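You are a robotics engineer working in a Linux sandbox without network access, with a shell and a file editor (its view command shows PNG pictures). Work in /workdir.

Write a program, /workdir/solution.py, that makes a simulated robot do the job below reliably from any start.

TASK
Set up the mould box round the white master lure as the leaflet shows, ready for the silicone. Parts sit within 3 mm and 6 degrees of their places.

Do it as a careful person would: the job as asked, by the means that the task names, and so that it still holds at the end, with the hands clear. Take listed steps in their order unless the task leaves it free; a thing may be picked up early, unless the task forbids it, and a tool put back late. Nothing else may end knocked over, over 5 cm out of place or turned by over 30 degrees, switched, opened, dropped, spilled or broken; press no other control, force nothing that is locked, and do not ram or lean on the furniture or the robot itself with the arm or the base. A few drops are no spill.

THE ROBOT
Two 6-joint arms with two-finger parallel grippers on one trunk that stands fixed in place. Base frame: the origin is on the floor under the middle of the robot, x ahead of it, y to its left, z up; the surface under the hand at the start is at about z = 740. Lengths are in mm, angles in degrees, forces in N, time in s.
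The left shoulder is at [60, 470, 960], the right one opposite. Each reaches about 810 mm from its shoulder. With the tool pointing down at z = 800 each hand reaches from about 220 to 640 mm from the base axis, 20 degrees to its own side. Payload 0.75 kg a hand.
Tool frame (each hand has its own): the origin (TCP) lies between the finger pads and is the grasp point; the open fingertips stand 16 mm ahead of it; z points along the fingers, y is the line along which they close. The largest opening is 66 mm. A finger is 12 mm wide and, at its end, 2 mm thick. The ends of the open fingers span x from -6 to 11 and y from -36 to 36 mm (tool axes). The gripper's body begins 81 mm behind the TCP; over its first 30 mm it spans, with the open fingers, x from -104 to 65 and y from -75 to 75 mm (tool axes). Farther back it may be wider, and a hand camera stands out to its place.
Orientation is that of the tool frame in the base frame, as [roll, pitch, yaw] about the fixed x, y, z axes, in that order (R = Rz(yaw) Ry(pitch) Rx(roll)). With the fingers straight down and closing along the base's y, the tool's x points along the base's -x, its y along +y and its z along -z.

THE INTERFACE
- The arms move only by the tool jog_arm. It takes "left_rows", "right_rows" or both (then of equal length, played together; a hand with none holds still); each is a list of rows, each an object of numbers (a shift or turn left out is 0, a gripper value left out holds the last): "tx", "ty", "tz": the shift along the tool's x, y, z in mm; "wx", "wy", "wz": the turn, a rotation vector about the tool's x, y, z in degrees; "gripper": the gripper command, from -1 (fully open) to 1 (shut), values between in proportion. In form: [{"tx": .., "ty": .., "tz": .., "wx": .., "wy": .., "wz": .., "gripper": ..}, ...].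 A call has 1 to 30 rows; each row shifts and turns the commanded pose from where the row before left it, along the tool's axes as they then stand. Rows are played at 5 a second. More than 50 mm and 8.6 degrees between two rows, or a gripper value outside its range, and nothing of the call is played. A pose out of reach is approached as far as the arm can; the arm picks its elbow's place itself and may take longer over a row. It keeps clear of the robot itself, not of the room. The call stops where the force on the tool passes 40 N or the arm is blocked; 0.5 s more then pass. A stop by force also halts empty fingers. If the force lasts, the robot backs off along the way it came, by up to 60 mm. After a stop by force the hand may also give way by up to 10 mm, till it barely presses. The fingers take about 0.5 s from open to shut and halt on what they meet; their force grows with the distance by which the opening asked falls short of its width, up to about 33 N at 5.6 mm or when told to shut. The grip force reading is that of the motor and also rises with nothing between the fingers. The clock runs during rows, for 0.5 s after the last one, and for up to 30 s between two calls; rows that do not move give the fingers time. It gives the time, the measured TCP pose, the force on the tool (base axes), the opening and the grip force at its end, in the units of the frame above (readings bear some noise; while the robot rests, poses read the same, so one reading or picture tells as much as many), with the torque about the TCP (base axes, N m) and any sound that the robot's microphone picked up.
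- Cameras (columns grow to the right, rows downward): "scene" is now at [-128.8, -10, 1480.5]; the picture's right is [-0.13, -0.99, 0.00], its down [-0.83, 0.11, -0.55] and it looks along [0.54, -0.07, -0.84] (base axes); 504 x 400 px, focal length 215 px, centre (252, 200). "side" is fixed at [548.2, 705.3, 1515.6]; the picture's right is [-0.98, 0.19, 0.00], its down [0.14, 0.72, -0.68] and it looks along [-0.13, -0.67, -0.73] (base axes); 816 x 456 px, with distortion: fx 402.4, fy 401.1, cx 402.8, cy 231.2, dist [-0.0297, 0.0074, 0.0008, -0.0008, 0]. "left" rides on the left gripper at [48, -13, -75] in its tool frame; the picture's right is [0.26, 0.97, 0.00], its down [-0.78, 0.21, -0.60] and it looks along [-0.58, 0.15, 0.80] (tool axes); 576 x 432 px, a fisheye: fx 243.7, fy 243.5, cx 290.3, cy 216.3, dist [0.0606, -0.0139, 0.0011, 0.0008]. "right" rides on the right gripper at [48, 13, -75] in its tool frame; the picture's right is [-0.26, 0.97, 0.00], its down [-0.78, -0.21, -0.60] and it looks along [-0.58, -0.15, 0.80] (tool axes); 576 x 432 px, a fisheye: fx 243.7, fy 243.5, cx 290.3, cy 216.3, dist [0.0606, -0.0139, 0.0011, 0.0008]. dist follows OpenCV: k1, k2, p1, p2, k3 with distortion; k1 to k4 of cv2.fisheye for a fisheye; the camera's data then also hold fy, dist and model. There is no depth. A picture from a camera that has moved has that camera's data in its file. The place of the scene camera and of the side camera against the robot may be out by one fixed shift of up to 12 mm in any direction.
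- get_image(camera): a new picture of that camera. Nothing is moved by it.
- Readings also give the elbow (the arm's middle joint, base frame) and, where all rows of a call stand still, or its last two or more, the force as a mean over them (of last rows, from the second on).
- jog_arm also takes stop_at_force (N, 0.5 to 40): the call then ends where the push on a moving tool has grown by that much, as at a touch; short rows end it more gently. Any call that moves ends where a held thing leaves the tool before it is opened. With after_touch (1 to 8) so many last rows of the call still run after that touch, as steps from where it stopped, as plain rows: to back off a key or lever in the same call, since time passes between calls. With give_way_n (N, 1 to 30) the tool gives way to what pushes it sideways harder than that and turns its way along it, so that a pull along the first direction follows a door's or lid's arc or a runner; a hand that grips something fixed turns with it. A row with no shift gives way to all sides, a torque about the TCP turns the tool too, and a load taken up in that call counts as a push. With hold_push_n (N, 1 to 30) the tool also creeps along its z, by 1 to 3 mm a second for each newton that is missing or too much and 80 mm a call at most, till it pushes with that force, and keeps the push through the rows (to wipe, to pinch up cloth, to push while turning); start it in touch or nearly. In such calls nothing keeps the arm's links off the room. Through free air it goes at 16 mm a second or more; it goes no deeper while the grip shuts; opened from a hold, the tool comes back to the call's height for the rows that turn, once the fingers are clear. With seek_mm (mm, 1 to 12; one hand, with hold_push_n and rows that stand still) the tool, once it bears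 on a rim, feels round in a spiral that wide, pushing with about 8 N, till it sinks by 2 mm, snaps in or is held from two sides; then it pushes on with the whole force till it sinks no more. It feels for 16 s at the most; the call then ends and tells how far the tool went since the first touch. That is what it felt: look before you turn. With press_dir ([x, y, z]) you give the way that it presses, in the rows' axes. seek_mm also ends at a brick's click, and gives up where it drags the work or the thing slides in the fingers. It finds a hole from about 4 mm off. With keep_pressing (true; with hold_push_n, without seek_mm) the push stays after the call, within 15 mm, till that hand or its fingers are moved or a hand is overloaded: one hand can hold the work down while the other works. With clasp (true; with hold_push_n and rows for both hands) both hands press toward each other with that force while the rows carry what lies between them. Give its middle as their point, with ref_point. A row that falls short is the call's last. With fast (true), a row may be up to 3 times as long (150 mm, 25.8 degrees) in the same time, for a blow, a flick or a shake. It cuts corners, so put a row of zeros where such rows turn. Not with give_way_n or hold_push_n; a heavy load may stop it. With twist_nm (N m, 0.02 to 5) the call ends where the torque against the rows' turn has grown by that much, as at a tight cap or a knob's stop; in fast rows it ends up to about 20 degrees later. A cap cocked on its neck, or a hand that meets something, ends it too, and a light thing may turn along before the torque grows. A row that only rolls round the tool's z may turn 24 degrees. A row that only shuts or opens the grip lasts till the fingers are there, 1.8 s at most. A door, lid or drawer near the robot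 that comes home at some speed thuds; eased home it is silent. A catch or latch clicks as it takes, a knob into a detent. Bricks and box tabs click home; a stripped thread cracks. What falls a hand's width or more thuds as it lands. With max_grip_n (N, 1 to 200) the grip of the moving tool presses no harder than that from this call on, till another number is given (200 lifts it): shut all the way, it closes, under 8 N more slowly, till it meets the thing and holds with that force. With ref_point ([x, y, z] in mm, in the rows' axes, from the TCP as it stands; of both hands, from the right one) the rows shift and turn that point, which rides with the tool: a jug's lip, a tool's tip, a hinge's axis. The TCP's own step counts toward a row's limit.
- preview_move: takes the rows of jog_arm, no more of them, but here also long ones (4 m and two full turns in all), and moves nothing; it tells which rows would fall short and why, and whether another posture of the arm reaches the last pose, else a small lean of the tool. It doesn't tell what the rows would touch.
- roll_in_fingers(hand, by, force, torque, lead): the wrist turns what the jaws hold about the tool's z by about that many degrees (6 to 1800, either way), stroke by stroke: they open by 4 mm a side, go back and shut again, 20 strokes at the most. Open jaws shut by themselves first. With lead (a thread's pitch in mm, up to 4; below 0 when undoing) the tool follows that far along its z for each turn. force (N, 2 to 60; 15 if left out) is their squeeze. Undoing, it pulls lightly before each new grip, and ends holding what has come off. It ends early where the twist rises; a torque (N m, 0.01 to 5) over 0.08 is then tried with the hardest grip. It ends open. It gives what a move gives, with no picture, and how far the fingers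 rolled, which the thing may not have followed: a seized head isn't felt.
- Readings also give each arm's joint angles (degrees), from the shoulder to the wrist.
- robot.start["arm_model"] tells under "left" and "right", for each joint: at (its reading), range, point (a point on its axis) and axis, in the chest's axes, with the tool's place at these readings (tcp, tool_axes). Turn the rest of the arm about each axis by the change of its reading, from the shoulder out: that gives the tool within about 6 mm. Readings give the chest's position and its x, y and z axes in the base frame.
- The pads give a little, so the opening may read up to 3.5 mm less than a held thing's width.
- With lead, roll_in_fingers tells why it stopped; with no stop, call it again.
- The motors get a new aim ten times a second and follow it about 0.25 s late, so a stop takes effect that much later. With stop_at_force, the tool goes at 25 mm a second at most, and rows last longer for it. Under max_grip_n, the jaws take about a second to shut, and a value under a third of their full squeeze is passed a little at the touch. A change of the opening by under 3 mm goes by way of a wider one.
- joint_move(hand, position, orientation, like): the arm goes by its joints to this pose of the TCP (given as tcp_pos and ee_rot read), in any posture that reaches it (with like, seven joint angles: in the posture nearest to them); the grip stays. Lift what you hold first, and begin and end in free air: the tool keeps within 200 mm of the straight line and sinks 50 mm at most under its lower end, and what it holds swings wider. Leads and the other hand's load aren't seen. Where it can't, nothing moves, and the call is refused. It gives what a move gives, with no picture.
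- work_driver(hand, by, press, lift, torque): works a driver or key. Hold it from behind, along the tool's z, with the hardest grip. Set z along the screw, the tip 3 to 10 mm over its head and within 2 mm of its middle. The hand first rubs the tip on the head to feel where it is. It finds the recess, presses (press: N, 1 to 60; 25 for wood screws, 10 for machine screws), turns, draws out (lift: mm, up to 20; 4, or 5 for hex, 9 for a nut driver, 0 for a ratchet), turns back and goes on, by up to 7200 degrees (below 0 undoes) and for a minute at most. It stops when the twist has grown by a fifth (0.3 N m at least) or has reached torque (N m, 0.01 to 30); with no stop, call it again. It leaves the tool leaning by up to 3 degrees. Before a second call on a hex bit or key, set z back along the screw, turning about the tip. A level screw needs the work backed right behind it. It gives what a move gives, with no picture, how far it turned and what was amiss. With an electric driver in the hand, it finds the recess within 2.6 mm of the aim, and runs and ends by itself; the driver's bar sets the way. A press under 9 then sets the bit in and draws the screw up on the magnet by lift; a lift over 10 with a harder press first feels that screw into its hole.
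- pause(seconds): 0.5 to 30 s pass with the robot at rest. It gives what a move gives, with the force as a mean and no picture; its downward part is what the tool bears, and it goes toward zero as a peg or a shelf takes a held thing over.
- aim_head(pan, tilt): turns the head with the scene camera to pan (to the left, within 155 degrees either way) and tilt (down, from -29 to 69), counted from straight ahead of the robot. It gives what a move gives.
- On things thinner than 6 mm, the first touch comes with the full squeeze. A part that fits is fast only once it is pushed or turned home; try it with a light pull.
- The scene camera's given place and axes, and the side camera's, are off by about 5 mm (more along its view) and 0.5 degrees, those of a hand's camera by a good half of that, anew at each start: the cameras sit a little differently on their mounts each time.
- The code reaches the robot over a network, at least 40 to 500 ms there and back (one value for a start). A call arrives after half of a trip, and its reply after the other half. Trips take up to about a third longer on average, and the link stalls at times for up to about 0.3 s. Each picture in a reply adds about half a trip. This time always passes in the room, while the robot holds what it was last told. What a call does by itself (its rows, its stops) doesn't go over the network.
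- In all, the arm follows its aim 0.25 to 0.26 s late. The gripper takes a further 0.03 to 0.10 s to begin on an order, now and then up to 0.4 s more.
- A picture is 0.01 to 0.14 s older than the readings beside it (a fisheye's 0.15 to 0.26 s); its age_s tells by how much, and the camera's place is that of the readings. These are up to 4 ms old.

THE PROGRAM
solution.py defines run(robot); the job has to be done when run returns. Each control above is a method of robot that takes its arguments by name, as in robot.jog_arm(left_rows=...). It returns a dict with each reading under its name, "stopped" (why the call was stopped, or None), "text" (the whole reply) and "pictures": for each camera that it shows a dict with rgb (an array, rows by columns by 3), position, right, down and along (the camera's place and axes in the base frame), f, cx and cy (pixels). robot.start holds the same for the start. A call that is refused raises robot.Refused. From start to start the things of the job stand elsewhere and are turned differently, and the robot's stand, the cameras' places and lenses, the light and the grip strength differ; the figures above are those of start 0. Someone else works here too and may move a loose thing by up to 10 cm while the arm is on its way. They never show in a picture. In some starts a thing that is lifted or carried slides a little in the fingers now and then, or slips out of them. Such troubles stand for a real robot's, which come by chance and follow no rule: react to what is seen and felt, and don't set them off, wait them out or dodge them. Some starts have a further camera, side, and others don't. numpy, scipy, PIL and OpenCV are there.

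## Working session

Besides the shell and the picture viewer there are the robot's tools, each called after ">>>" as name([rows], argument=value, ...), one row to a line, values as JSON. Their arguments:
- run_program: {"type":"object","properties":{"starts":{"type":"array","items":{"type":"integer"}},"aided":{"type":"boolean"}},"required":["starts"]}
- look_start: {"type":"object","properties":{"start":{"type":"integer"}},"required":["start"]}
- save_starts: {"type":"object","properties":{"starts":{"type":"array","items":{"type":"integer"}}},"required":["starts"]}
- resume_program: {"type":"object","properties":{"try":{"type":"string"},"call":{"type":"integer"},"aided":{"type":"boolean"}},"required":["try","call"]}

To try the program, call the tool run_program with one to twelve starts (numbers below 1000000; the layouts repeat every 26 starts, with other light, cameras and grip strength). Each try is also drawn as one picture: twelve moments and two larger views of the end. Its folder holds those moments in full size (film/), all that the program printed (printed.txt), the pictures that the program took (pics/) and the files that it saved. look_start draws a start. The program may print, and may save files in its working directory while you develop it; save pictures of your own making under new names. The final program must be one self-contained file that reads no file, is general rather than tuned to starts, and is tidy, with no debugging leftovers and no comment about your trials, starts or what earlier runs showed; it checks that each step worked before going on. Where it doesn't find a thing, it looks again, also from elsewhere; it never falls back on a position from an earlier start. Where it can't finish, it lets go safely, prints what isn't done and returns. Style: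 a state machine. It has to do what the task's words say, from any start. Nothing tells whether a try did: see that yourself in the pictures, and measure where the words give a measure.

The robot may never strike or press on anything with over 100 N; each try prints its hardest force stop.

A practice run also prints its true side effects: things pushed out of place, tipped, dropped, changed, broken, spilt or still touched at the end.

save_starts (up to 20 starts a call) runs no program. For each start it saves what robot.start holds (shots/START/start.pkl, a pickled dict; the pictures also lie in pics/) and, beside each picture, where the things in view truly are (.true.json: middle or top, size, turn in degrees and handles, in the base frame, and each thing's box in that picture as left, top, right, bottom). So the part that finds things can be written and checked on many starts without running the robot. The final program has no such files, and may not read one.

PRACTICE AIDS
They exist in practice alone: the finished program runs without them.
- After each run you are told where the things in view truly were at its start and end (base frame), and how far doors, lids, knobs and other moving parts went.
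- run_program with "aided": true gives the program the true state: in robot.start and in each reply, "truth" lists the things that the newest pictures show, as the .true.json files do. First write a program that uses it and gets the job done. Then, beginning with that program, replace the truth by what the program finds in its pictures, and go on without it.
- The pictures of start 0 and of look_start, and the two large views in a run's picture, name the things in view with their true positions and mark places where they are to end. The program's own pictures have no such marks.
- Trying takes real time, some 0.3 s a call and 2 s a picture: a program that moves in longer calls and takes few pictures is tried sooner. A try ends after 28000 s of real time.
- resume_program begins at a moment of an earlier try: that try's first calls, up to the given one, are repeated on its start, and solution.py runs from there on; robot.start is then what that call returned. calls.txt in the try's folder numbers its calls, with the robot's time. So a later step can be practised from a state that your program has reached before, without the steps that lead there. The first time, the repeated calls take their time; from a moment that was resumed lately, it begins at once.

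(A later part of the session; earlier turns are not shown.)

```bash
cd /workdir && ls && ls parts && wc -l parts/* && cat build.sh && md5sum solution.py tmp/final_v2.py
```

```text
__pycache__
build.sh
exp
parts
pics
runs
shots
solution.py
src
start0
tmp
10_math.py
20_shapes.py
25_parts.py
30_vision.py
40_scene.py
50_arm.py
55_calibration.py
57_finder.py
60_planner.py
70_job.py
90_dev.py
   171 parts/10_math.py
   155 parts/20_shapes.py
   104 parts/25_parts.py
   181 parts/30_vision.py
   248 parts/40_scene.py
   186 parts/50_arm.py
    94 parts/55_calibration.py
   282 parts/57_finder.py
   370 parts/60_planner.py
   669 parts/70_job.py
   125 parts/90_dev.py
  2585 total
#!/bin/bash
cd /workdir; if [ "$1" = final ]; then cat parts/[0-8]*.py > solution.py; else cat parts/[0-9]*.py > solution.py; echo "DEV.update($1)" >> solution.py; fi; python3 -m py_compile solution.py && wc -l solution.py
a5792bc1a8fb3b6b2849e787ed58f182  solution.py
a5792bc1a8fb3b6b2849e787ed58f182  tmp/final_v2.py
```

```bash
cd /workdir && cat parts/70_job.py
```

```text
# ---------------------------------------------------------------- the job

State = enum.Enum('State', 'SURVEY CHOOSE SEARCH APPROACH GRASP CARRY HAND_OVER SEAT SET_DOWN CHECK '
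                           'ALIGN EXAMINE INSPECT RECOVER FINISH DONE')
FIRST_LOOKS = ((300, 470, 960, 0, -5), (500, 460, 940, 0, 5), (540, 300, 950, 0, 15), (470, 150, 940, 10, 10),
               (330, 170, 950, 10, -5), (390, 320, 940, 0, -5))
COUNTS = collections.Counter(place.kind for places in places_in_order() for place in places)
MOST_CHOICES, MOST_SETBACKS, MOST_CARRIES, MOST_ALIGNINGS, MOST_TURNINGS = 120, 24, 4, 5, 4
# A reckoning that breaks down, as on a picture that shows too little, counts as a failed step.
FAULTS = (ArithmeticError, AttributeError, LookupError, TypeError, ValueError, cv2.error)
# One picture tells a held part's distance worst, so the taps at a seat also try it nearer and farther.
TAP_DEPTHS = (0, 0, 0, 2, -2, 0, 4, -4, 0, 6, -6, 0)
LOOSE_GRIP, LIGHT_GRIP = 2, 8
SLIDING, PIVOTING = (4, .5, 5, 1, 1.5, 1), (4, .5, 5, 1, 10, 1)
# The bed's way into its recess: x, y and z of its leading corner from the seat, then its roll and pitch.
TUCK = ((-3.5, -3.5, 5, 4, 2), (-3.5, -3.5, -3, 4, 2), (3.5, -3.5, -5, 4, 1), (3.5, 3, -5, 3, 0), (3, 3, -5, 0, 0))
# A wall's way into its grooves: x of its leading corner from the seat, z from the post's top, the share of its pitch,
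# and the end that has to be in line with its groove before going on.
FEED = ((4.5, 4, 1, 0), (4.5, -7, 1, -1), (-4, -8, 1, 0), (-4, -7, 0, 1), (0, -9, 0, 0))


def misfit(kind, T, seat):
    """The shift, and the turn about its middle, that bring a part to the nearest form of its seat."""
    if kind.name == 'peg':
        return np.r_[seat[:3, 3] - T[:3, 3], rotvec(turn_onto(T[:3, 2], seat[:3, 2]))]
    turn = min((rotvec((seat @ S)[:3, :3] @ T[:3, :3].T) for S in kind.symmetries), key=norm)
    return np.r_[seat[:3, 3] - T[:3, 3], turn]


def foot_moves(kind, T, off):
    """How far a step moves the underside of a part sideways, and how far down, at the most."""
    foot = kind.cloud @ T[:3, :3].T
    moves = off[:3] + np.cross(np.radians(off[3:]), foot[foot[:, 2] < foot[:, 2].min() + 5])
    return norm(moves[:, :2], axis=1).max(), -moves[:, 2].min()


def coverage(scene, views, points, but=()):
    """How well each point has been seen: 1 for each clear view from near by."""
    things = scene.things(but)
    shares = (view.sees(points, things) * np.minimum(300 / norm(points - view.eye, axis=1), 1) ** 4 for view in views)
    return sum(shares, np.zeros(len(points)))


class Job:
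    """The state machine: each state is the method of its name, which does its step and returns the next state."""

    def __init__(self, robot):
        self.robot, self.scene = robot, Scene()
        self.arms = [Arm(robot, hand) for hand in HANDS]
        self.arm, self.calibration, self.drift = self.arms[0], None, np.eye(4)
        self.part, self.place, self.take, self.spot, self.passed = None, None, None, None, False
        self.leave, self.seat_pose, self.astray = None, None, 0.
        self.choices, self.setbacks, self.carries, self.alignings, self.turnings = 0, 0, 0, 0, 0
        self.unsure, self.doubted, self.wanted, self.sought, self.lost = False, [], None, set(), {}

    def run(self):
        state = State.SURVEY
        while state is not State.DONE:
            try:
                state = getattr(self, state.name.lower())()
            except (Setback, self.robot.Refused, *FAULTS) as trouble:
                state = self.set_back(state, trouble)
        for place in self.scene.places:
            if not place.part:
                print(f'Not done: a {place.kind.name} is not in its place.')

    def set_back(self, state, trouble):
        """The state that follows a failed one."""
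        print(f'{state.name}: {trouble}')
        self.setbacks, self.unsure = self.setbacks + 1, True
        if state is State.FINISH:
            return State.DONE
        return State.RECOVER if self.setbacks < MOST_SETBACKS + 4 else State.FINISH

    # ---- moving and looking

    def other(self, arm):
        return self.arms[arm is self.arms[0]]

    def in_way(self, arm):
        """Everything that the arm could run into."""
        other = self.other(arm)
        return self.scene.things([arm.part, other.part]) + other.things()

    def go(self, arm, goal, **options):
        self.arm = arm
        if not arm.follow(route(self.in_way(arm), arm, goal), **options):
            raise Setback('the arm was stopped on its way')

    def travel(self, arm, tool):
        other = self.other(arm)
        if not other.part and np.abs(other.joints - other.home).max() > 5:
            self.go(other, other.home, rest=0)
        self.go(arm, arm.joints_for(tool))

    def slide(self, tool, **options):
        if not self.arm.slide(tool, **options):
            raise Setback('the hand was stopped')

    def look_at(self, points, distances, arms=None, but=(), eye=None):
        found = viewpoint(self.scene, arms or self.arms, points, distances, but, eye)
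        if not found:
            raise Setback('there is no place to look from')
        self.travel(*found)
        self.arm.grip(FULLY_OPEN)
        return self.arm.look()

    def look_over(self, points, views, count, distances=(200, 280), but=()):
        """Adds views of those points that have been seen least."""
        for _ in range(count):
            seen = coverage(self.scene, views, points, but)
            views.append(self.look_at(points[seen <= max(.5, np.percentile(seen, 25))], distances, but=but))

    def table_points(self):
        """Points a little above whatever is on the table."""
        points = apply(self.scene.pose_of('room'), list(itertools.product(range(15, 500, 35), range(80, 1170, 35), [22])))
        points[:, 2] += (Obstacles([self.scene.fixtures['plate']]).floor(points) > 0) * 32
        return points[Obstacles(self.scene.things()).distance(points) > 8]

    def calibrate(self, views, tries=0):
        """Takes the views into the calibration, or into the best borne out of so many fresh ones."""
        guesses = [self.calibration.landmarks, {name: self.calibration.pose_of(name) for name in LANDMARKS}]
        fresh = [Calibration(self.arms, guesses[i % 2]).take_in(views) for i in range(tries)]
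        self.calibration = max(fresh, key=lambda calibration: calibration.support) if fresh else self.calibration.take_in(views)
        self.calibration.adopt()
        self.scene.fixtures.update({name: (shape, self.calibration.pose_of(name)) for name, shape in LANDMARKS.items()})
        self.scene.parts = [Part(kind, self.scene.pose_of('walls board') @ T, 'walls board') for kind, T in RACK]

    def around(self, but):
        """The things near the plate, where the working arm sees them."""
        return [(shape, self.drift @ T) for shape, T in self.scene.things(['room', 'robot', *but])]

    def anchor(self, view):
        """Finds the plate in a view; the drift then leads from the scene to where this arm sees it."""
        plate, arm, (shape, seated) = self.scene.pose_of('plate'), view.arm, self.scene.assembly()
        blockers = self.around(['plate', arm.part, *seated]) + ([(arm.part.kind.shape, view.tool @ arm.hold)] if arm.part else [])
        T, match = self.drift @ plate, Match(plate)
        for scale, tries in ((1, 1), (1, 2), (3, 3)):
            if match.score < .8:
                spread = upright_spread(T, scale * np.array([2.5, 2.5, 1.5, .5, .5, .7]))
                match = max(match, locate(shape, T, [view], spread, blockers, tries), key=merit)
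        match = slid_lengthwise(shape, match, [view], blockers)
        if match.score < .55 or match.count < 50:
            return False
        moved = gap(plate, match.pose) * FLAT
        if norm(moved * (1, 1, 0, 0, 0, 2)) > (6 if arm.part else 2.5):
            self.scene.move('plate', plate @ step(moved))
        self.drift = match.pose @ inv(self.scene.pose_of('plate'))
        return True

    def on_plate(self, view):
        """The view, placed by where it shows the plate."""
        self.anchor(view)
        view = copy.copy(view)
        view.pose = inv(self.drift) @ view.pose
        return view

    def forget(self, part):
        self.lost[part.kind] = part.pose[:3, 3]
        self.sought.discard(part.kind)
        self.scene.parts.remove(part)

    def judge(self, part, views):
        """The match for a part that should be in its place, and whether it is there."""
        sigmas = (3, 1, .5, 3, 1, 1) if part.kind.name == 'lure' else (1.5, 1.5, 1, 1.5, 1.5, 1.5)
        blockers = self.scene.things([part])
        match = locate(part.kind.shape, part.pose, views, spread_about(part.pose, part.pose, sigmas), blockers, tries=3)
        if part.kind.name == 'peg':
            bed = self.scene.parts_of(KINDS['bed'])[0].pose
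            match.score *= all(brass_agrees(match.pose, view, bed, blockers) for view in views)
        if part.kind.name == 'wedge' and not part.place and len(views) > 1:
            match = cocked_wedge(part.pose, match, views, blockers)
        off = misfit(part.kind, match.pose, part.pose)
        aside, raised_by = foot_moves(part.kind, part.pose, off)
        sunk = part.kind.name != 'bed' or bool(part.place) or (aside < 2 and raised_by < 1.4)
        hidden = bool(part.place) and match.count < 12
        return match, hidden or match.score > .35 and norm(off[:3]) < 3 and norm(off[3:]) < 6 and sunk

    def take_back(self, part, match):
        """Counts a part as loose again."""
        if part.place:
            part.place.part, part.place = None, None
        part.on = None
        if match.score > .5:
            part.pose = match.pose
        else:
            self.forget(part)

    # ---- gripping

    def come_up(self, stop, way):
        """Brings the open hand in front of its grip, back along the given way, and takes a view."""
        arm, hover = stop.arm, shift(way * RISE) @ stop.tool
        roomy = Obstacles(self.in_way(arm)).from_fingers([hover], FULLY_OPEN) > 10
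        if not roomy:
            arm.grip(stop.opening)
        self.travel(arm, hover)
        arm.grip(FULLY_OPEN if roomy else stop.opening)
        return arm.look()

    def close_on(self, stop, way):
        """Goes the rest of the way and grips; returns how the part may now lie in the fingers, or nothing if they missed it."""
        arm, part = stop.arm, self.part
        arm.grip(stop.opening)
        for distance in (30, 16, 5, 0):
            self.slide(shift(way * distance) @ stop.tool, free=distance > 5)
        blockers = self.scene.things([part]) + self.other(arm).things()[:3]
        match = locate(part.kind.shape, stop.pose, [arm.look()], upright_spread(stop.pose, (1.5, 1.5, .5, .5, .5, 1)), blockers)
        seen = (match.pose if match.score > .4 else stop.pose) @ inv(stop.pose) @ stop.tool
        for opening in (0, min(FULLY_OPEN, stop.width + 10), 0) if stop.askew.any() else (0,):
            arm.grip(opening)
        if not max(stop.width - 6, 1.5) < arm.opening < min(stop.width + 5 + norm(stop.askew) / 2, FULLY_OPEN - 1):
            return []
        off = at_tip(gap(arm.tool @ shift(TIP), seen @ shift(TIP)) * (1, 0, 1, 0, 1, 0))
        holds = [off @ at_tip(-stop.askew * share) @ inv(stop.grip) for share in np.linspace(0, 1, 1 + int(norm(stop.askew) / 4))]
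        arm.part, arm.width, arm.hold, arm.gripped, arm.sounded, part.on = part, stop.width, holds[0], holds[0], False, None
        return holds

    def fit_hold(self, view, hold, sigmas, tries=2):
        T, part, sight = view.tool @ hold, self.arm.part, self.arm.sight @ hold[:3, :3]
        spread = spread_about(T, view.tool @ shift(TIP), sigmas)
        spread[:3] -= self.arm.sounded * np.outer(sight, sight @ spread[:3])
        return locate(part.kind.shape, T, [view], spread, self.around([part]), tries)

    def check_hold(self, view):
        """Measures how the part lies in the fingers; it counts as having slid only where the picture plainly says so."""
        arm = self.arm
        if not arm.holding:
            raise Setback('the part is no longer in the fingers')
        best = firm = self.fit_hold(view, arm.gripped, (1, .5, 1, 1, arm.part.kind.swing, 1))
        swings = (0, 20, -20, 45, -45) if firm.score < .55 else (0,)
        for sigmas, pivots, margin in zip((SLIDING, PIVOTING), ((0,), swings), arm.part.kind.margins):
            holds = [at_tip(np.r_[0, 0, 0, 0, pivot, 0]) @ arm.gripped for pivot in pivots]
            moved = max((self.fit_hold(view, hold, sigmas, 4) for hold in holds), key=merit)
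            if moved.score > best.score + margin + 5 / (firm.count + 1) and moved.count > firm.count / 2:
                best = moved
        if best is not firm:
            arm.hold = arm.gripped = inv(view.tool) @ best.pose
        elif firm.score > .3:
            arm.hold = inv(view.tool) @ firm.pose

    def let_go(self):
        arm = self.arm
        arm.grip(self.leave.opening)
        arm.part = None
        self.slide(shift(0, 0, RISE) @ arm.tool)

    def withdraw(self, arm):
        """Takes the empty hand away from the other one."""
        for tool in drawn_back(arm, arm.tool):
            arm.slide(tool)

    # ---- seating

    def observe_seat(self):
        view = self.arm.look()
        self.check_hold(view)
        self.anchor(view)
        return self.drift @ self.scene.base_of(self.place) @ self.seat_pose

    def offset(self, T):
        """The step that would bring the held part to the pose."""
        return misfit(self.part.kind, self.arm.tool @ self.arm.hold, T)

    def tool_for(self, T, height):
        """The tool pose that holds the part so high over the pose."""
        return nudge(self.arm.tool @ self.arm.hold, self.offset(shift(0, 0, height) @ T)) @ inv(self.arm.hold)

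    def hover(self, T, height):
        for _ in range(3):
            if not self.arm.poise(self.tool_for(T, height)):
                raise Setback('the hand was stopped')
            off = self.offset(shift(0, 0, height) @ T)
            if foot_moves(self.part.kind, T, off)[0] < .9 and abs(off[2]) < 2:
                break

    def sink(self, T, start):
        """Lowers the part lightly toward the pose, rim by rim, until it is held up."""
        kind = self.part.kind
        levels = sorted([rim - 4 for rim in kind.rims] + [36, 27, 18] * kind.wall + [-2], reverse=True)
        for level in (level for level in levels if level < start):
            clear = self.place.outward(self.scene.pose_of('plate')) * 1.2 * (kind.wall and 0 < level < 20)
            self.slide(self.tool_for(shift(clear) @ T, level), free=False)
            if kind.wall and level > 0:
                self.check_hold(self.arm.look())
            if -self.offset(T)[2] > level + 2.3 + kind.wall:
                break

    def sound(self, seat):
        """Stands the wedge on the bed beside its pocket, which tells how far it truly is from the camera."""
        arm = self.arm
< truncated lines 292-382 >
...)
        plate = apply(self.scene.pose_of('plate'), PLATE.creases[::8, :3])
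        views += [self.look_at(plate, (200, 280), [arm], ['plate']) for arm in self.arms for _ in range(2)]
        self.calibrate(views, 3)
        find_surroundings(self.scene, [view.arm.place_view(view) for view in views])
        points = self.table_points()
        for _ in range(6):
            unseen = points[coverage(self.scene, views, points) < .8]
            if len(unseen) < 6:
                break
            views.append(self.look_at(unseen, (220, 280)))
            self.calibrate(views[-1:])
        views = [view.arm.place_view(view) for view in views]
        for kind in COUNTS:
            if not kind.wall:
                self.scene.parts += [Part(kind.name, match.pose) for match in find_parts(self.scene, kind, views, COUNTS[kind])]
        return State.CHOOSE

    def choose(self):
        """Clears up any doubt first; then picks the next part, its place and the way there."""
        self.choices, self.take = self.choices + 1, None
        if self.choices > MOST_CHOICES or self.setbacks > MOST_SETBACKS:
            return State.FINISH
        if self.doubted:
            self.part = self.doubted.pop()
            self.place = self.part.place
            return State.CHECK
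        if self.unsure:
            return State.INSPECT
        places = self.scene.next_places()
        if not places:
            return State.FINISH
        for self.wanted in COUNTS:
            if self.wanted not in self.sought and len(self.scene.parts_of(self.wanted)) < COUNTS[self.wanted]:
                return State.SEARCH
        self.wanted = places[0].kind
        parts = [part for part in self.scene.parts_of(self.wanted) if not part.place]
        if not parts:
            return State.SEARCH
        errand = plan(self.scene, self.arms, parts, places) or plan_clearing(self.scene, self.arms, parts[0])
        if not errand:
            self.forget(parts[0])
            raise Setback(f'no way was found to move the {self.wanted.name}')
        self.part, self.place, self.take, self.spot, self.passed = errand
        self.drift, self.carries = np.eye(4), 0
        return State.APPROACH

    def search(self):
        """Looks for a missing part, first where it was lost and then all over the table, each time from new places."""
        kind, views, points = self.wanted, [], self.table_points()
        self.sought.add(kind)
        near = norm(points - self.lost.get(kind, np.inf), axis=1) < 140
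        rounds = [(points[near], 3, .55)] * int(near.any()) + [(points, 4, least) for least in (.55, .5, .42)]
        for region, looks, least in rounds:
            self.look_over(region, views, looks)
            missing = COUNTS[kind] - len(self.scene.parts_of(kind))
            found = [match for match in find_parts(self.scene, kind, views, missing, (False, True)) if match.score > least]
            self.scene.parts += [Part(kind.name, match.pose, tumbled=True) for match in found]
            if len(found) == missing:
                return State.CHOOSE
        print(f'A {kind.name} was not found.')
        self.setbacks += 5
        return State.CHOOSE

    def approach(self):
        """Comes over the part and makes sure that it is still there."""
        part, planned, view = self.part, self.part.pose, self.come_up(self.take, Z)
        racked = part.on == 'walls board' and follow_board(self.scene, part.on, view)
        match = relocate(self.scene, part, [view], 1.2 if racked else 3.5)
        if match.score < (.5 if part.kind.wall else .4):
            self.forget(part)
            print(f'The {part.kind.name} is not where it was.')
            return State.CHOOSE
        moved = misfit(part.kind, planned, match.pose)
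        part.pose = nudge(planned, moved)
        self.take = self.take._replace(pose=part.pose @ inv(planned) @ self.take.pose)
        return State.GRASP if norm(moved[:3]) < 7 and norm(moved[3:]) < 12 else State.CHOOSE

    def grasp(self):
        """Grips and lifts the part, and measures how it lies in the fingers."""
        arm, holds = self.arm, self.close_on(self.take, Z)
        if not holds:
            self.forget(self.part)
            raise Setback(f'the {self.part.kind.name} was not gripped')
        for tool in way_up(self.scene, self.in_way(arm), arm):
            self.slide(tool)
        view = arm.look()
        if len(holds) > 1:
            fits = [self.fit_hold(view, hold, (1, 1, 1, 1.5, 1.5, 1.5)) for hold in holds]
            arm.gripped = inv(view.tool) @ max(fits, key=merit).pose
        self.check_hold(view)
        return State.CARRY

    def carry(self):
        """Takes the part to its seat if the hand can; else to the other hand or to a spot on the table."""
        arm, part, kind = self.arm, self.part, self.part.kind
        around, held = Obstacles(self.scene.things([part])), Stop(arm, None, inv(arm.hold), None, arm.width, None)
        self.carries += 1
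        if self.place and self.spot is None and self.carries <= MOST_CARRIES and self.setbacks <= MOST_SETBACKS:
            seats = self.scene.seats(self.place)
            self.leave = not self.passed and Station(kind, seats, [arm], around, LEAVING, held).cheapest()
            if self.leave:
                self.travel(arm, shift(0, 0, kind.rise) @ self.leave.tool)
                return State.SEAT
            if self.passed or kind.wall:
                seat = Station(kind, seats, self.arms, around, LEAVING)
                _, _, self.leave, take = plan_hand_over(self.scene, part, [(0, held)], self.other(arm), seat)
                if take:
                    self.travel(arm, self.leave.tool)
                    self.take = take
                    return State.HAND_OVER
            self.scene.failed_grips[kind].append(held.grip)
        hanging = [kind.levelled(DOWN @ arm.hold[:3, :3])]
        sources = [lambda: [self.spot], lambda: free_spots(self.scene, part), lambda: free_spots(self.scene, part, hanging)]
        for drop, spots in itertools.product((0, 4, 8, 14), sources[self.spot is None:]):
            self.leave = spot_station(self.scene, part, spots(), [arm], LEAVING, held=held, drop=drop).cheapest()
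            if self.leave:
                self.travel(arm, shift(0, 0, RISE) @ self.leave.tool)
                return State.SET_DOWN
        raise Setback(f'there is no spot for the {kind.name}')

    def hand_over(self):
        """Passes the part to the other hand in the air."""
        giver, kind = self.arm, self.part.kind
        self.check_hold(giver.look())
        take = self.take._replace(pose=giver.tool @ giver.hold @ inv(self.leave.pose) @ self.take.pose)
        way = -take.tool[:3, 2]
        self.travel(take.arm, drawn_back(take.arm, take.tool)[1])
        view = self.come_up(take, way)
        match = locate(kind.shape, take.pose, [view], upright_spread(take.pose, (2.5, 2.5, 2.5, 1, 1, 1)), giver.things()[:3], 4)
        if match.score < .4 or not self.close_on(take._replace(pose=match.pose), way):
            raise Setback(f'the other hand did not get hold of the {kind.name}')
        giver.grip(self.leave.opening)
        giver.part, self.passed = None, False
        self.withdraw(giver)
        self.check_hold(take.arm.look())
        return State.CARRY

    def seat(self):
        """Puts the held part into its place and lets go."""
        part = self.part
        self.seat_pose = inv(self.scene.base_of(self.place)) @ self.leave.pose
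        self.slide(self.tool_for(self.observe_seat(), part.kind.rims[0] + 9))
        if part.kind.name == 'wedge' and not any(post.place for post in self.scene.parts_of(KINDS['post'])):
            self.sound(self.observe_seat())
        (self.tuck_in if part.kind.name == 'bed' else self.tap_in)(self.observe_seat())
        part.pose, part.on = self.scene.base_of(self.place) @ self.seat_pose, 'plate'
        if part.kind.name == 'wedge':
            self.wiggle(self.drift @ part.pose)
        self.let_go()
        return State.CHECK

    def set_down(self):
        """Puts the held part on a free spot, from where it can be gripped anew."""
        arm, spot = self.arm, self.leave.pose
        self.check_hold(arm.look())
        for height in (16, 5, -2):
            self.slide(self.tool_for(spot, height), free=height > 5)
        self.part.pose, self.place = shift(-self.offset(spot)[:2], 0) @ spot, None
        self.let_go()
        return State.CHECK

    def check(self):
        """Looks whether the part is where it was meant to be left."""
        part, place, kind, view = self.part, self.place, self.part.kind, self.arm.look()
        if not place:
            match = relocate(self.scene, part, [view], 3)
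            if match.score < (.5 if kind.wall else .4):
                self.forget(part)
                raise Setback(f'the {kind.name} did not stay where it was set down')
            part.pose = match.pose
            return State.CHOOSE
        views = [self.on_plate(view)]
        match, seated = self.judge(part, views)
        if not seated or part.place or place.on == 'bed':
            view = self.look_at(apply(part.pose, kind.cloud), np.array([120, 160]) + kind.shape.radius / 2, but=[part])
            views = views * (kind.name == 'wedge') + [self.on_plate(view)]
            match, seated = self.judge(part, views)
        self.astray = gap(part.pose, match.pose)[0]
        if kind.name == 'lure' and match.score > .5 and 1.6 < abs(self.astray) < 15 and self.alignings < MOST_ALIGNINGS:
            return State.ALIGN
        if not seated and part.place and match.score > .5 and not taking_station(self.scene, self.arms, part).cheapest():
            print(f'Not done: the {kind.name} sits badly, where the fingers cannot get at it.')
        elif not seated:
            self.take_back(part, match)
            raise Setback(f'the {kind.name} does not sit in its place')
        if kind.name == 'peg' and part.tumbled and self.turnings < MOST_TURNINGS:
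            return State.EXAMINE
        if kind.name == 'bed' and not part.place:
            part.pose = part.pose @ step(gap(part.pose, match.pose) * FLAT / 2)
        newly, part.place, place.part = not part.place, place, part
        if newly and kind.name == 'peg' and all(other.place for other in self.scene.parts_of(kind)):
            self.doubted += [lure for lure in self.scene.parts_of(KINDS['lure']) if lure.place]
            self.unsure = True
        self.unsure = self.unsure or newly and not self.scene.next_places()
        return State.CHOOSE

    def align(self):
        """Slides the lure along its cavity, held lightly with the fingertips on the bed."""
        part, seat = self.part, self.part.pose
        stop = Station(part.kind, [seat], self.arms, Obstacles(self.scene.things([part])), LEAVING).cheapest()
        self.alignings += 1 if stop else MOST_ALIGNINGS
        if stop:
            self.anchor(self.come_up(stop, Z))
            arm, over = stop.arm, apply(inv(seat) @ stop.tool, FINGER_CLOUD)[:, 2].min() + LURE_RISE
            arm.grip(stop.opening)
            for height in (20, 6, -1):
                self.slide(shift(seat[:3, 0] * self.astray + Z * (height - over)) @ self.drift @ stop.tool, free=height > 5)
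            arm.grip(0, LIGHT_GRIP)
            for _ in range(3):
                if abs(self.astray) > .8 and arm.slide(shift(seat[:3, 0] * -self.astray) @ arm.tool, free=False):
                    self.astray = gap(seat, self.judge(part, [self.on_plate(arm.look())])[0].pose)[0]
            self.leave = stop
            self.let_go()
        return State.CHECK

    def examine(self):
        """Looks down on a seated peg that has tumbled before; one that stands on its chamfered end is taken out again."""
        part, evidence = self.part, 0.
        top = apply(part.pose, np.insert(circle(4), 2, 11, 1))
        for x, y in circle(20, count=8):
            view = self.on_plate(self.look_at(top, (110, 110), but=[part], eye=top.mean(0) + (x, y, 108)))
            match, _ = self.judge(part, [view])
            evidence += chamfer_evidence(match.pose, view)
            if abs(evidence) > .25:
                break
        if evidence > 0:
            part.tumbled = False
            return State.CHECK
        self.turnings += 1
        self.take_back(part, Match(part.pose @ pose(rx(180)), score=1))
        return State.CHOOSE

    def inspect(self):
        """Looks over the plate and all that has been put in so far."""
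        placed, views = [part for part in self.scene.parts if part.place], []
        self.look_over(apply(self.scene.pose_of('plate'), PLATE.creases[::8, :3]), views, 2, (190, 250), ['plate', *placed])
        self.drift = np.eye(4)
        if not any(self.anchor(view) for view in views):
            self.look_over(self.table_points(), views, 4)
            find_plate(self.scene, views)
            raise Setback('the plate is not where it was')
        views = [self.on_plate(view) for view in views]
        uncovered = [part for part in placed if part.kind.name != 'bed' or len(placed) == 1]
        self.unsure, self.doubted = False, [part for part in uncovered if not self.judge(part, views)[1]]
        return State.CHOOSE

    def recover(self):
        """Frees the hands after a failed step and takes them up out of the way."""
        if 'room' not in self.scene.fixtures:
            return State.SURVEY
        if self.take:
            self.scene.failed_grips[self.part.kind].append(self.take.grip)
        meeting = norm(self.arms[0].tool[:3, 3] - self.arms[1].tool[:3, 3]) < 200
        for arm in self.arms:
            if arm.part and not arm.holding:
                arm.part.pose = arm.tool @ arm.hold
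                self.scene.dropped.add(arm.part.kind)
                self.forget(arm.part)
                arm.part = None
            if arm.part:
                arm.grip(0)
            elif meeting or arm is self.arm:
                arm.grip(min(FULLY_OPEN, arm.opening + 8))
                if meeting:
                    self.withdraw(arm)
        arm = self.arm = next((arm for arm in self.arms if arm.part), self.arm)
        arm.slide(arm.tool_at(raised(arm, arm.joints, CRUISE)))
        arm.settle(arm.joints)
        self.spot = None
        return State.CARRY if arm.part else State.CHOOSE

    def finish(self):
        """Lowers and lets go of anything still held, and takes the hands clear."""
        for arm in self.arms:
            if arm.part:
                points = apply(arm.tool @ arm.hold, arm.part.kind.cloud)
                drop = (points[:, 2] - np.maximum(Obstacles(self.scene.things([arm.part])).floor(points), TABLE)).min()
                arm.slide(shift(0, 0, -drop) @ arm.tool, free=False)
                arm.grip(min(FULLY_OPEN, arm.opening + 10))
                arm.part = None
            arm.slide(arm.tool_at(raised(arm, arm.joints, CRUISE + 40)))
            arm.follow([arm.home])
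        return State.DONE


def run(robot):
    Job(robot).run()
```

```bash
cd /workdir && sed -n 288,386p parts/70_job.py
```

```text
    def sound(self, seat):
        """Stands the wedge on the bed beside its pocket, which tells how far it truly is from the camera."""
        arm = self.arm
        beside = seat @ shift(0, 10 * np.sign(apply(inv(seat), shoulder(arm.hand))[1]), POCKET_DEPTH)
        for height in (8, -8):
            self.slide(self.tool_for(beside, height), free=height > 0)
        miss = np.clip(-self.offset(self.observe_seat())[2] - POCKET_DEPTH, -7, 7)
        arm.hold = arm.gripped = shift(arm.sight * miss / max(-arm.tool[2, :3] @ arm.sight, .4)) @ arm.hold
        arm.sounded = True
        self.slide(shift(0, 0, 7) @ arm.tool)

    def wiggle(self, seat):
        """Works the wedge to and fro under a light push, so that no edge of it stays on the rim."""
        for x, y in (*circle(2.5, count=4), (0, 0)):
            self.slide(self.tool_for(seat @ shift(x, y, 0), -4), free=False)

    def feed_in(self, seat):
        """Leads a wall's near corner down beside its post and into the groove, then its far one; tells if both went in."""
        kind, arm = self.part.kind, self.arm
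        half, _, low = np.abs(kind.cloud).max(0)
        corner = shift(-half, 0, 5 - low)
        if -self.offset(seat)[2] < kind.rims[0] + 3:
            self.slide(self.tool_for(seat, kind.rims[0] + 8))
        for x, z, share, end in FEED:
            T = seat @ corner @ pose(ry(-kind.pitch * share), (x, 0, kind.rims[0] + z)) @ inv(corner)
            for _ in range(3):
                self.slide(T @ inv(arm.hold), free=end < 0 or z > 0)
                _, aside, above = apply(inv(T) @ arm.tool @ arm.hold, (end * half, 0, 0))
                if not end or abs(aside) < .9 and above < 2.5:
                    break
            if end and above > 3.2:
                return False
        return True

    def tap_in(self, seat):
        """Lowers the part until it enters, taking new aim each time that it meets a rim."""
        kind, stands = self.part.kind, []
        height = kind.rims[0]
        for tap, depth in enumerate(TAP_DEPTHS):
            if norm(gap(shift(TIP), self.arm.hold @ self.leave.grip @ shift(TIP))) > 10:
                raise Setback(f'the {kind.name} has slid in the fingers')
            sight = self.arm.tool[:3, :3] @ self.arm.sight * (1, 1, 0)
            spiral = rz(137 * tap) @ X * .1 * tap * (tap > 2)
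            target = shift(spiral + sight * depth * (PEG.radius / kind.shape.radius) ** .6) @ seat
            if not kind.wall or height < kind.rims[0]:
                self.hover(target, height + 3)
                self.sink(target, height)
            elif self.feed_in(target):
                self.sink(target, height - 10)
            seat = self.observe_seat()
            height = -self.offset(seat)[2]
            stands += [height] * int(height < kind.rims[-1] - 3.2)
            centred = not kind.drop or norm(self.offset(seat)[:2]) < 1.2 + .4 * tap
            sunk = height < kind.rims[-1] / (2 + 2 * kind.wall) + kind.drop
            if sunk and centred or len(stands) > 2 and np.ptp(stands[-3:]) < 1.5:
                return
            height = kind.rims[0] if tap % 4 == 3 else min([rim for rim in kind.rims if rim > height - 3] or kind.rims[:1])
        self.place = None
        raise Setback(f'the {kind.name} would not go into its place')

    def tuck_in(self, seat):
        """Leads the bed in by its far corner, loosely held: along to the end of the recess, over to its side, and flat."""
        along, across, _ = -np.sign(apply(inv(seat), shoulder(self.arm.hand)))
        corner = shift(100 * along, 29 * across, -BED_TOP)
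        for count, (x, y, z, roll, pitch) in enumerate(TUCK):
            for push in (0, 3, 6, 9):
                lead = pose(rx(-roll * across) @ ry(pitch * along), (x * along, (y + push) * across, z))
                T = seat @ corner @ lead @ inv(corner)
                if z > 0 or within_reach(self.arm.joints_for(T @ inv(self.arm.hold))):
                    self.slide(T @ inv(self.arm.hold), free=z > 0)
                if y < 0 or gap(seat, self.arm.tool @ self.arm.hold)[1] * across > .3:
                    break
            if count == 1:
                self.arm.grip(0, LOOSE_GRIP)

    # ---- the states

    def survey(self):
        """Looks over the table with both hands, calibrates them, and finds the plate, the boards and the loose parts."""
        views = []
        for arm in self.arms:
            arm.settle(arm.home)
        for arm in self.arms:
            own, side = [], HANDS[arm.hand]
            for x, y, z, yaw, lean in FIRST_LOOKS:
                arm.follow([inverse(arm.hand, pose(rz(side * yaw) @ ry(-lean) @ DOWN, (x, -side * y, z)))])
                own.append(arm.look())
            arm.follow([arm.home], rest=0)
            calibrate_mount(arm, own)
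            arm.tint = table_tint([arm.place_view(view) for view in own])
            views += own
        self.calibration = Calibration(self.arms, rough_landmarks(views))
        self.calibrate(views)
        find_surroundings(self.scene, [view.arm.place_view(view) for view in views])
        plate = apply(self.scene.pose_of('plate'), PLATE.creases[::8, :3])
        views += [self.look_at(plate, (200, 280), [arm], ['plate']) for arm in self.arms for _ in range(2)]
        self.calibrate(views, 3)
        find_surroundings(self.scene, [view.arm.place_view(view) for view in views])
```

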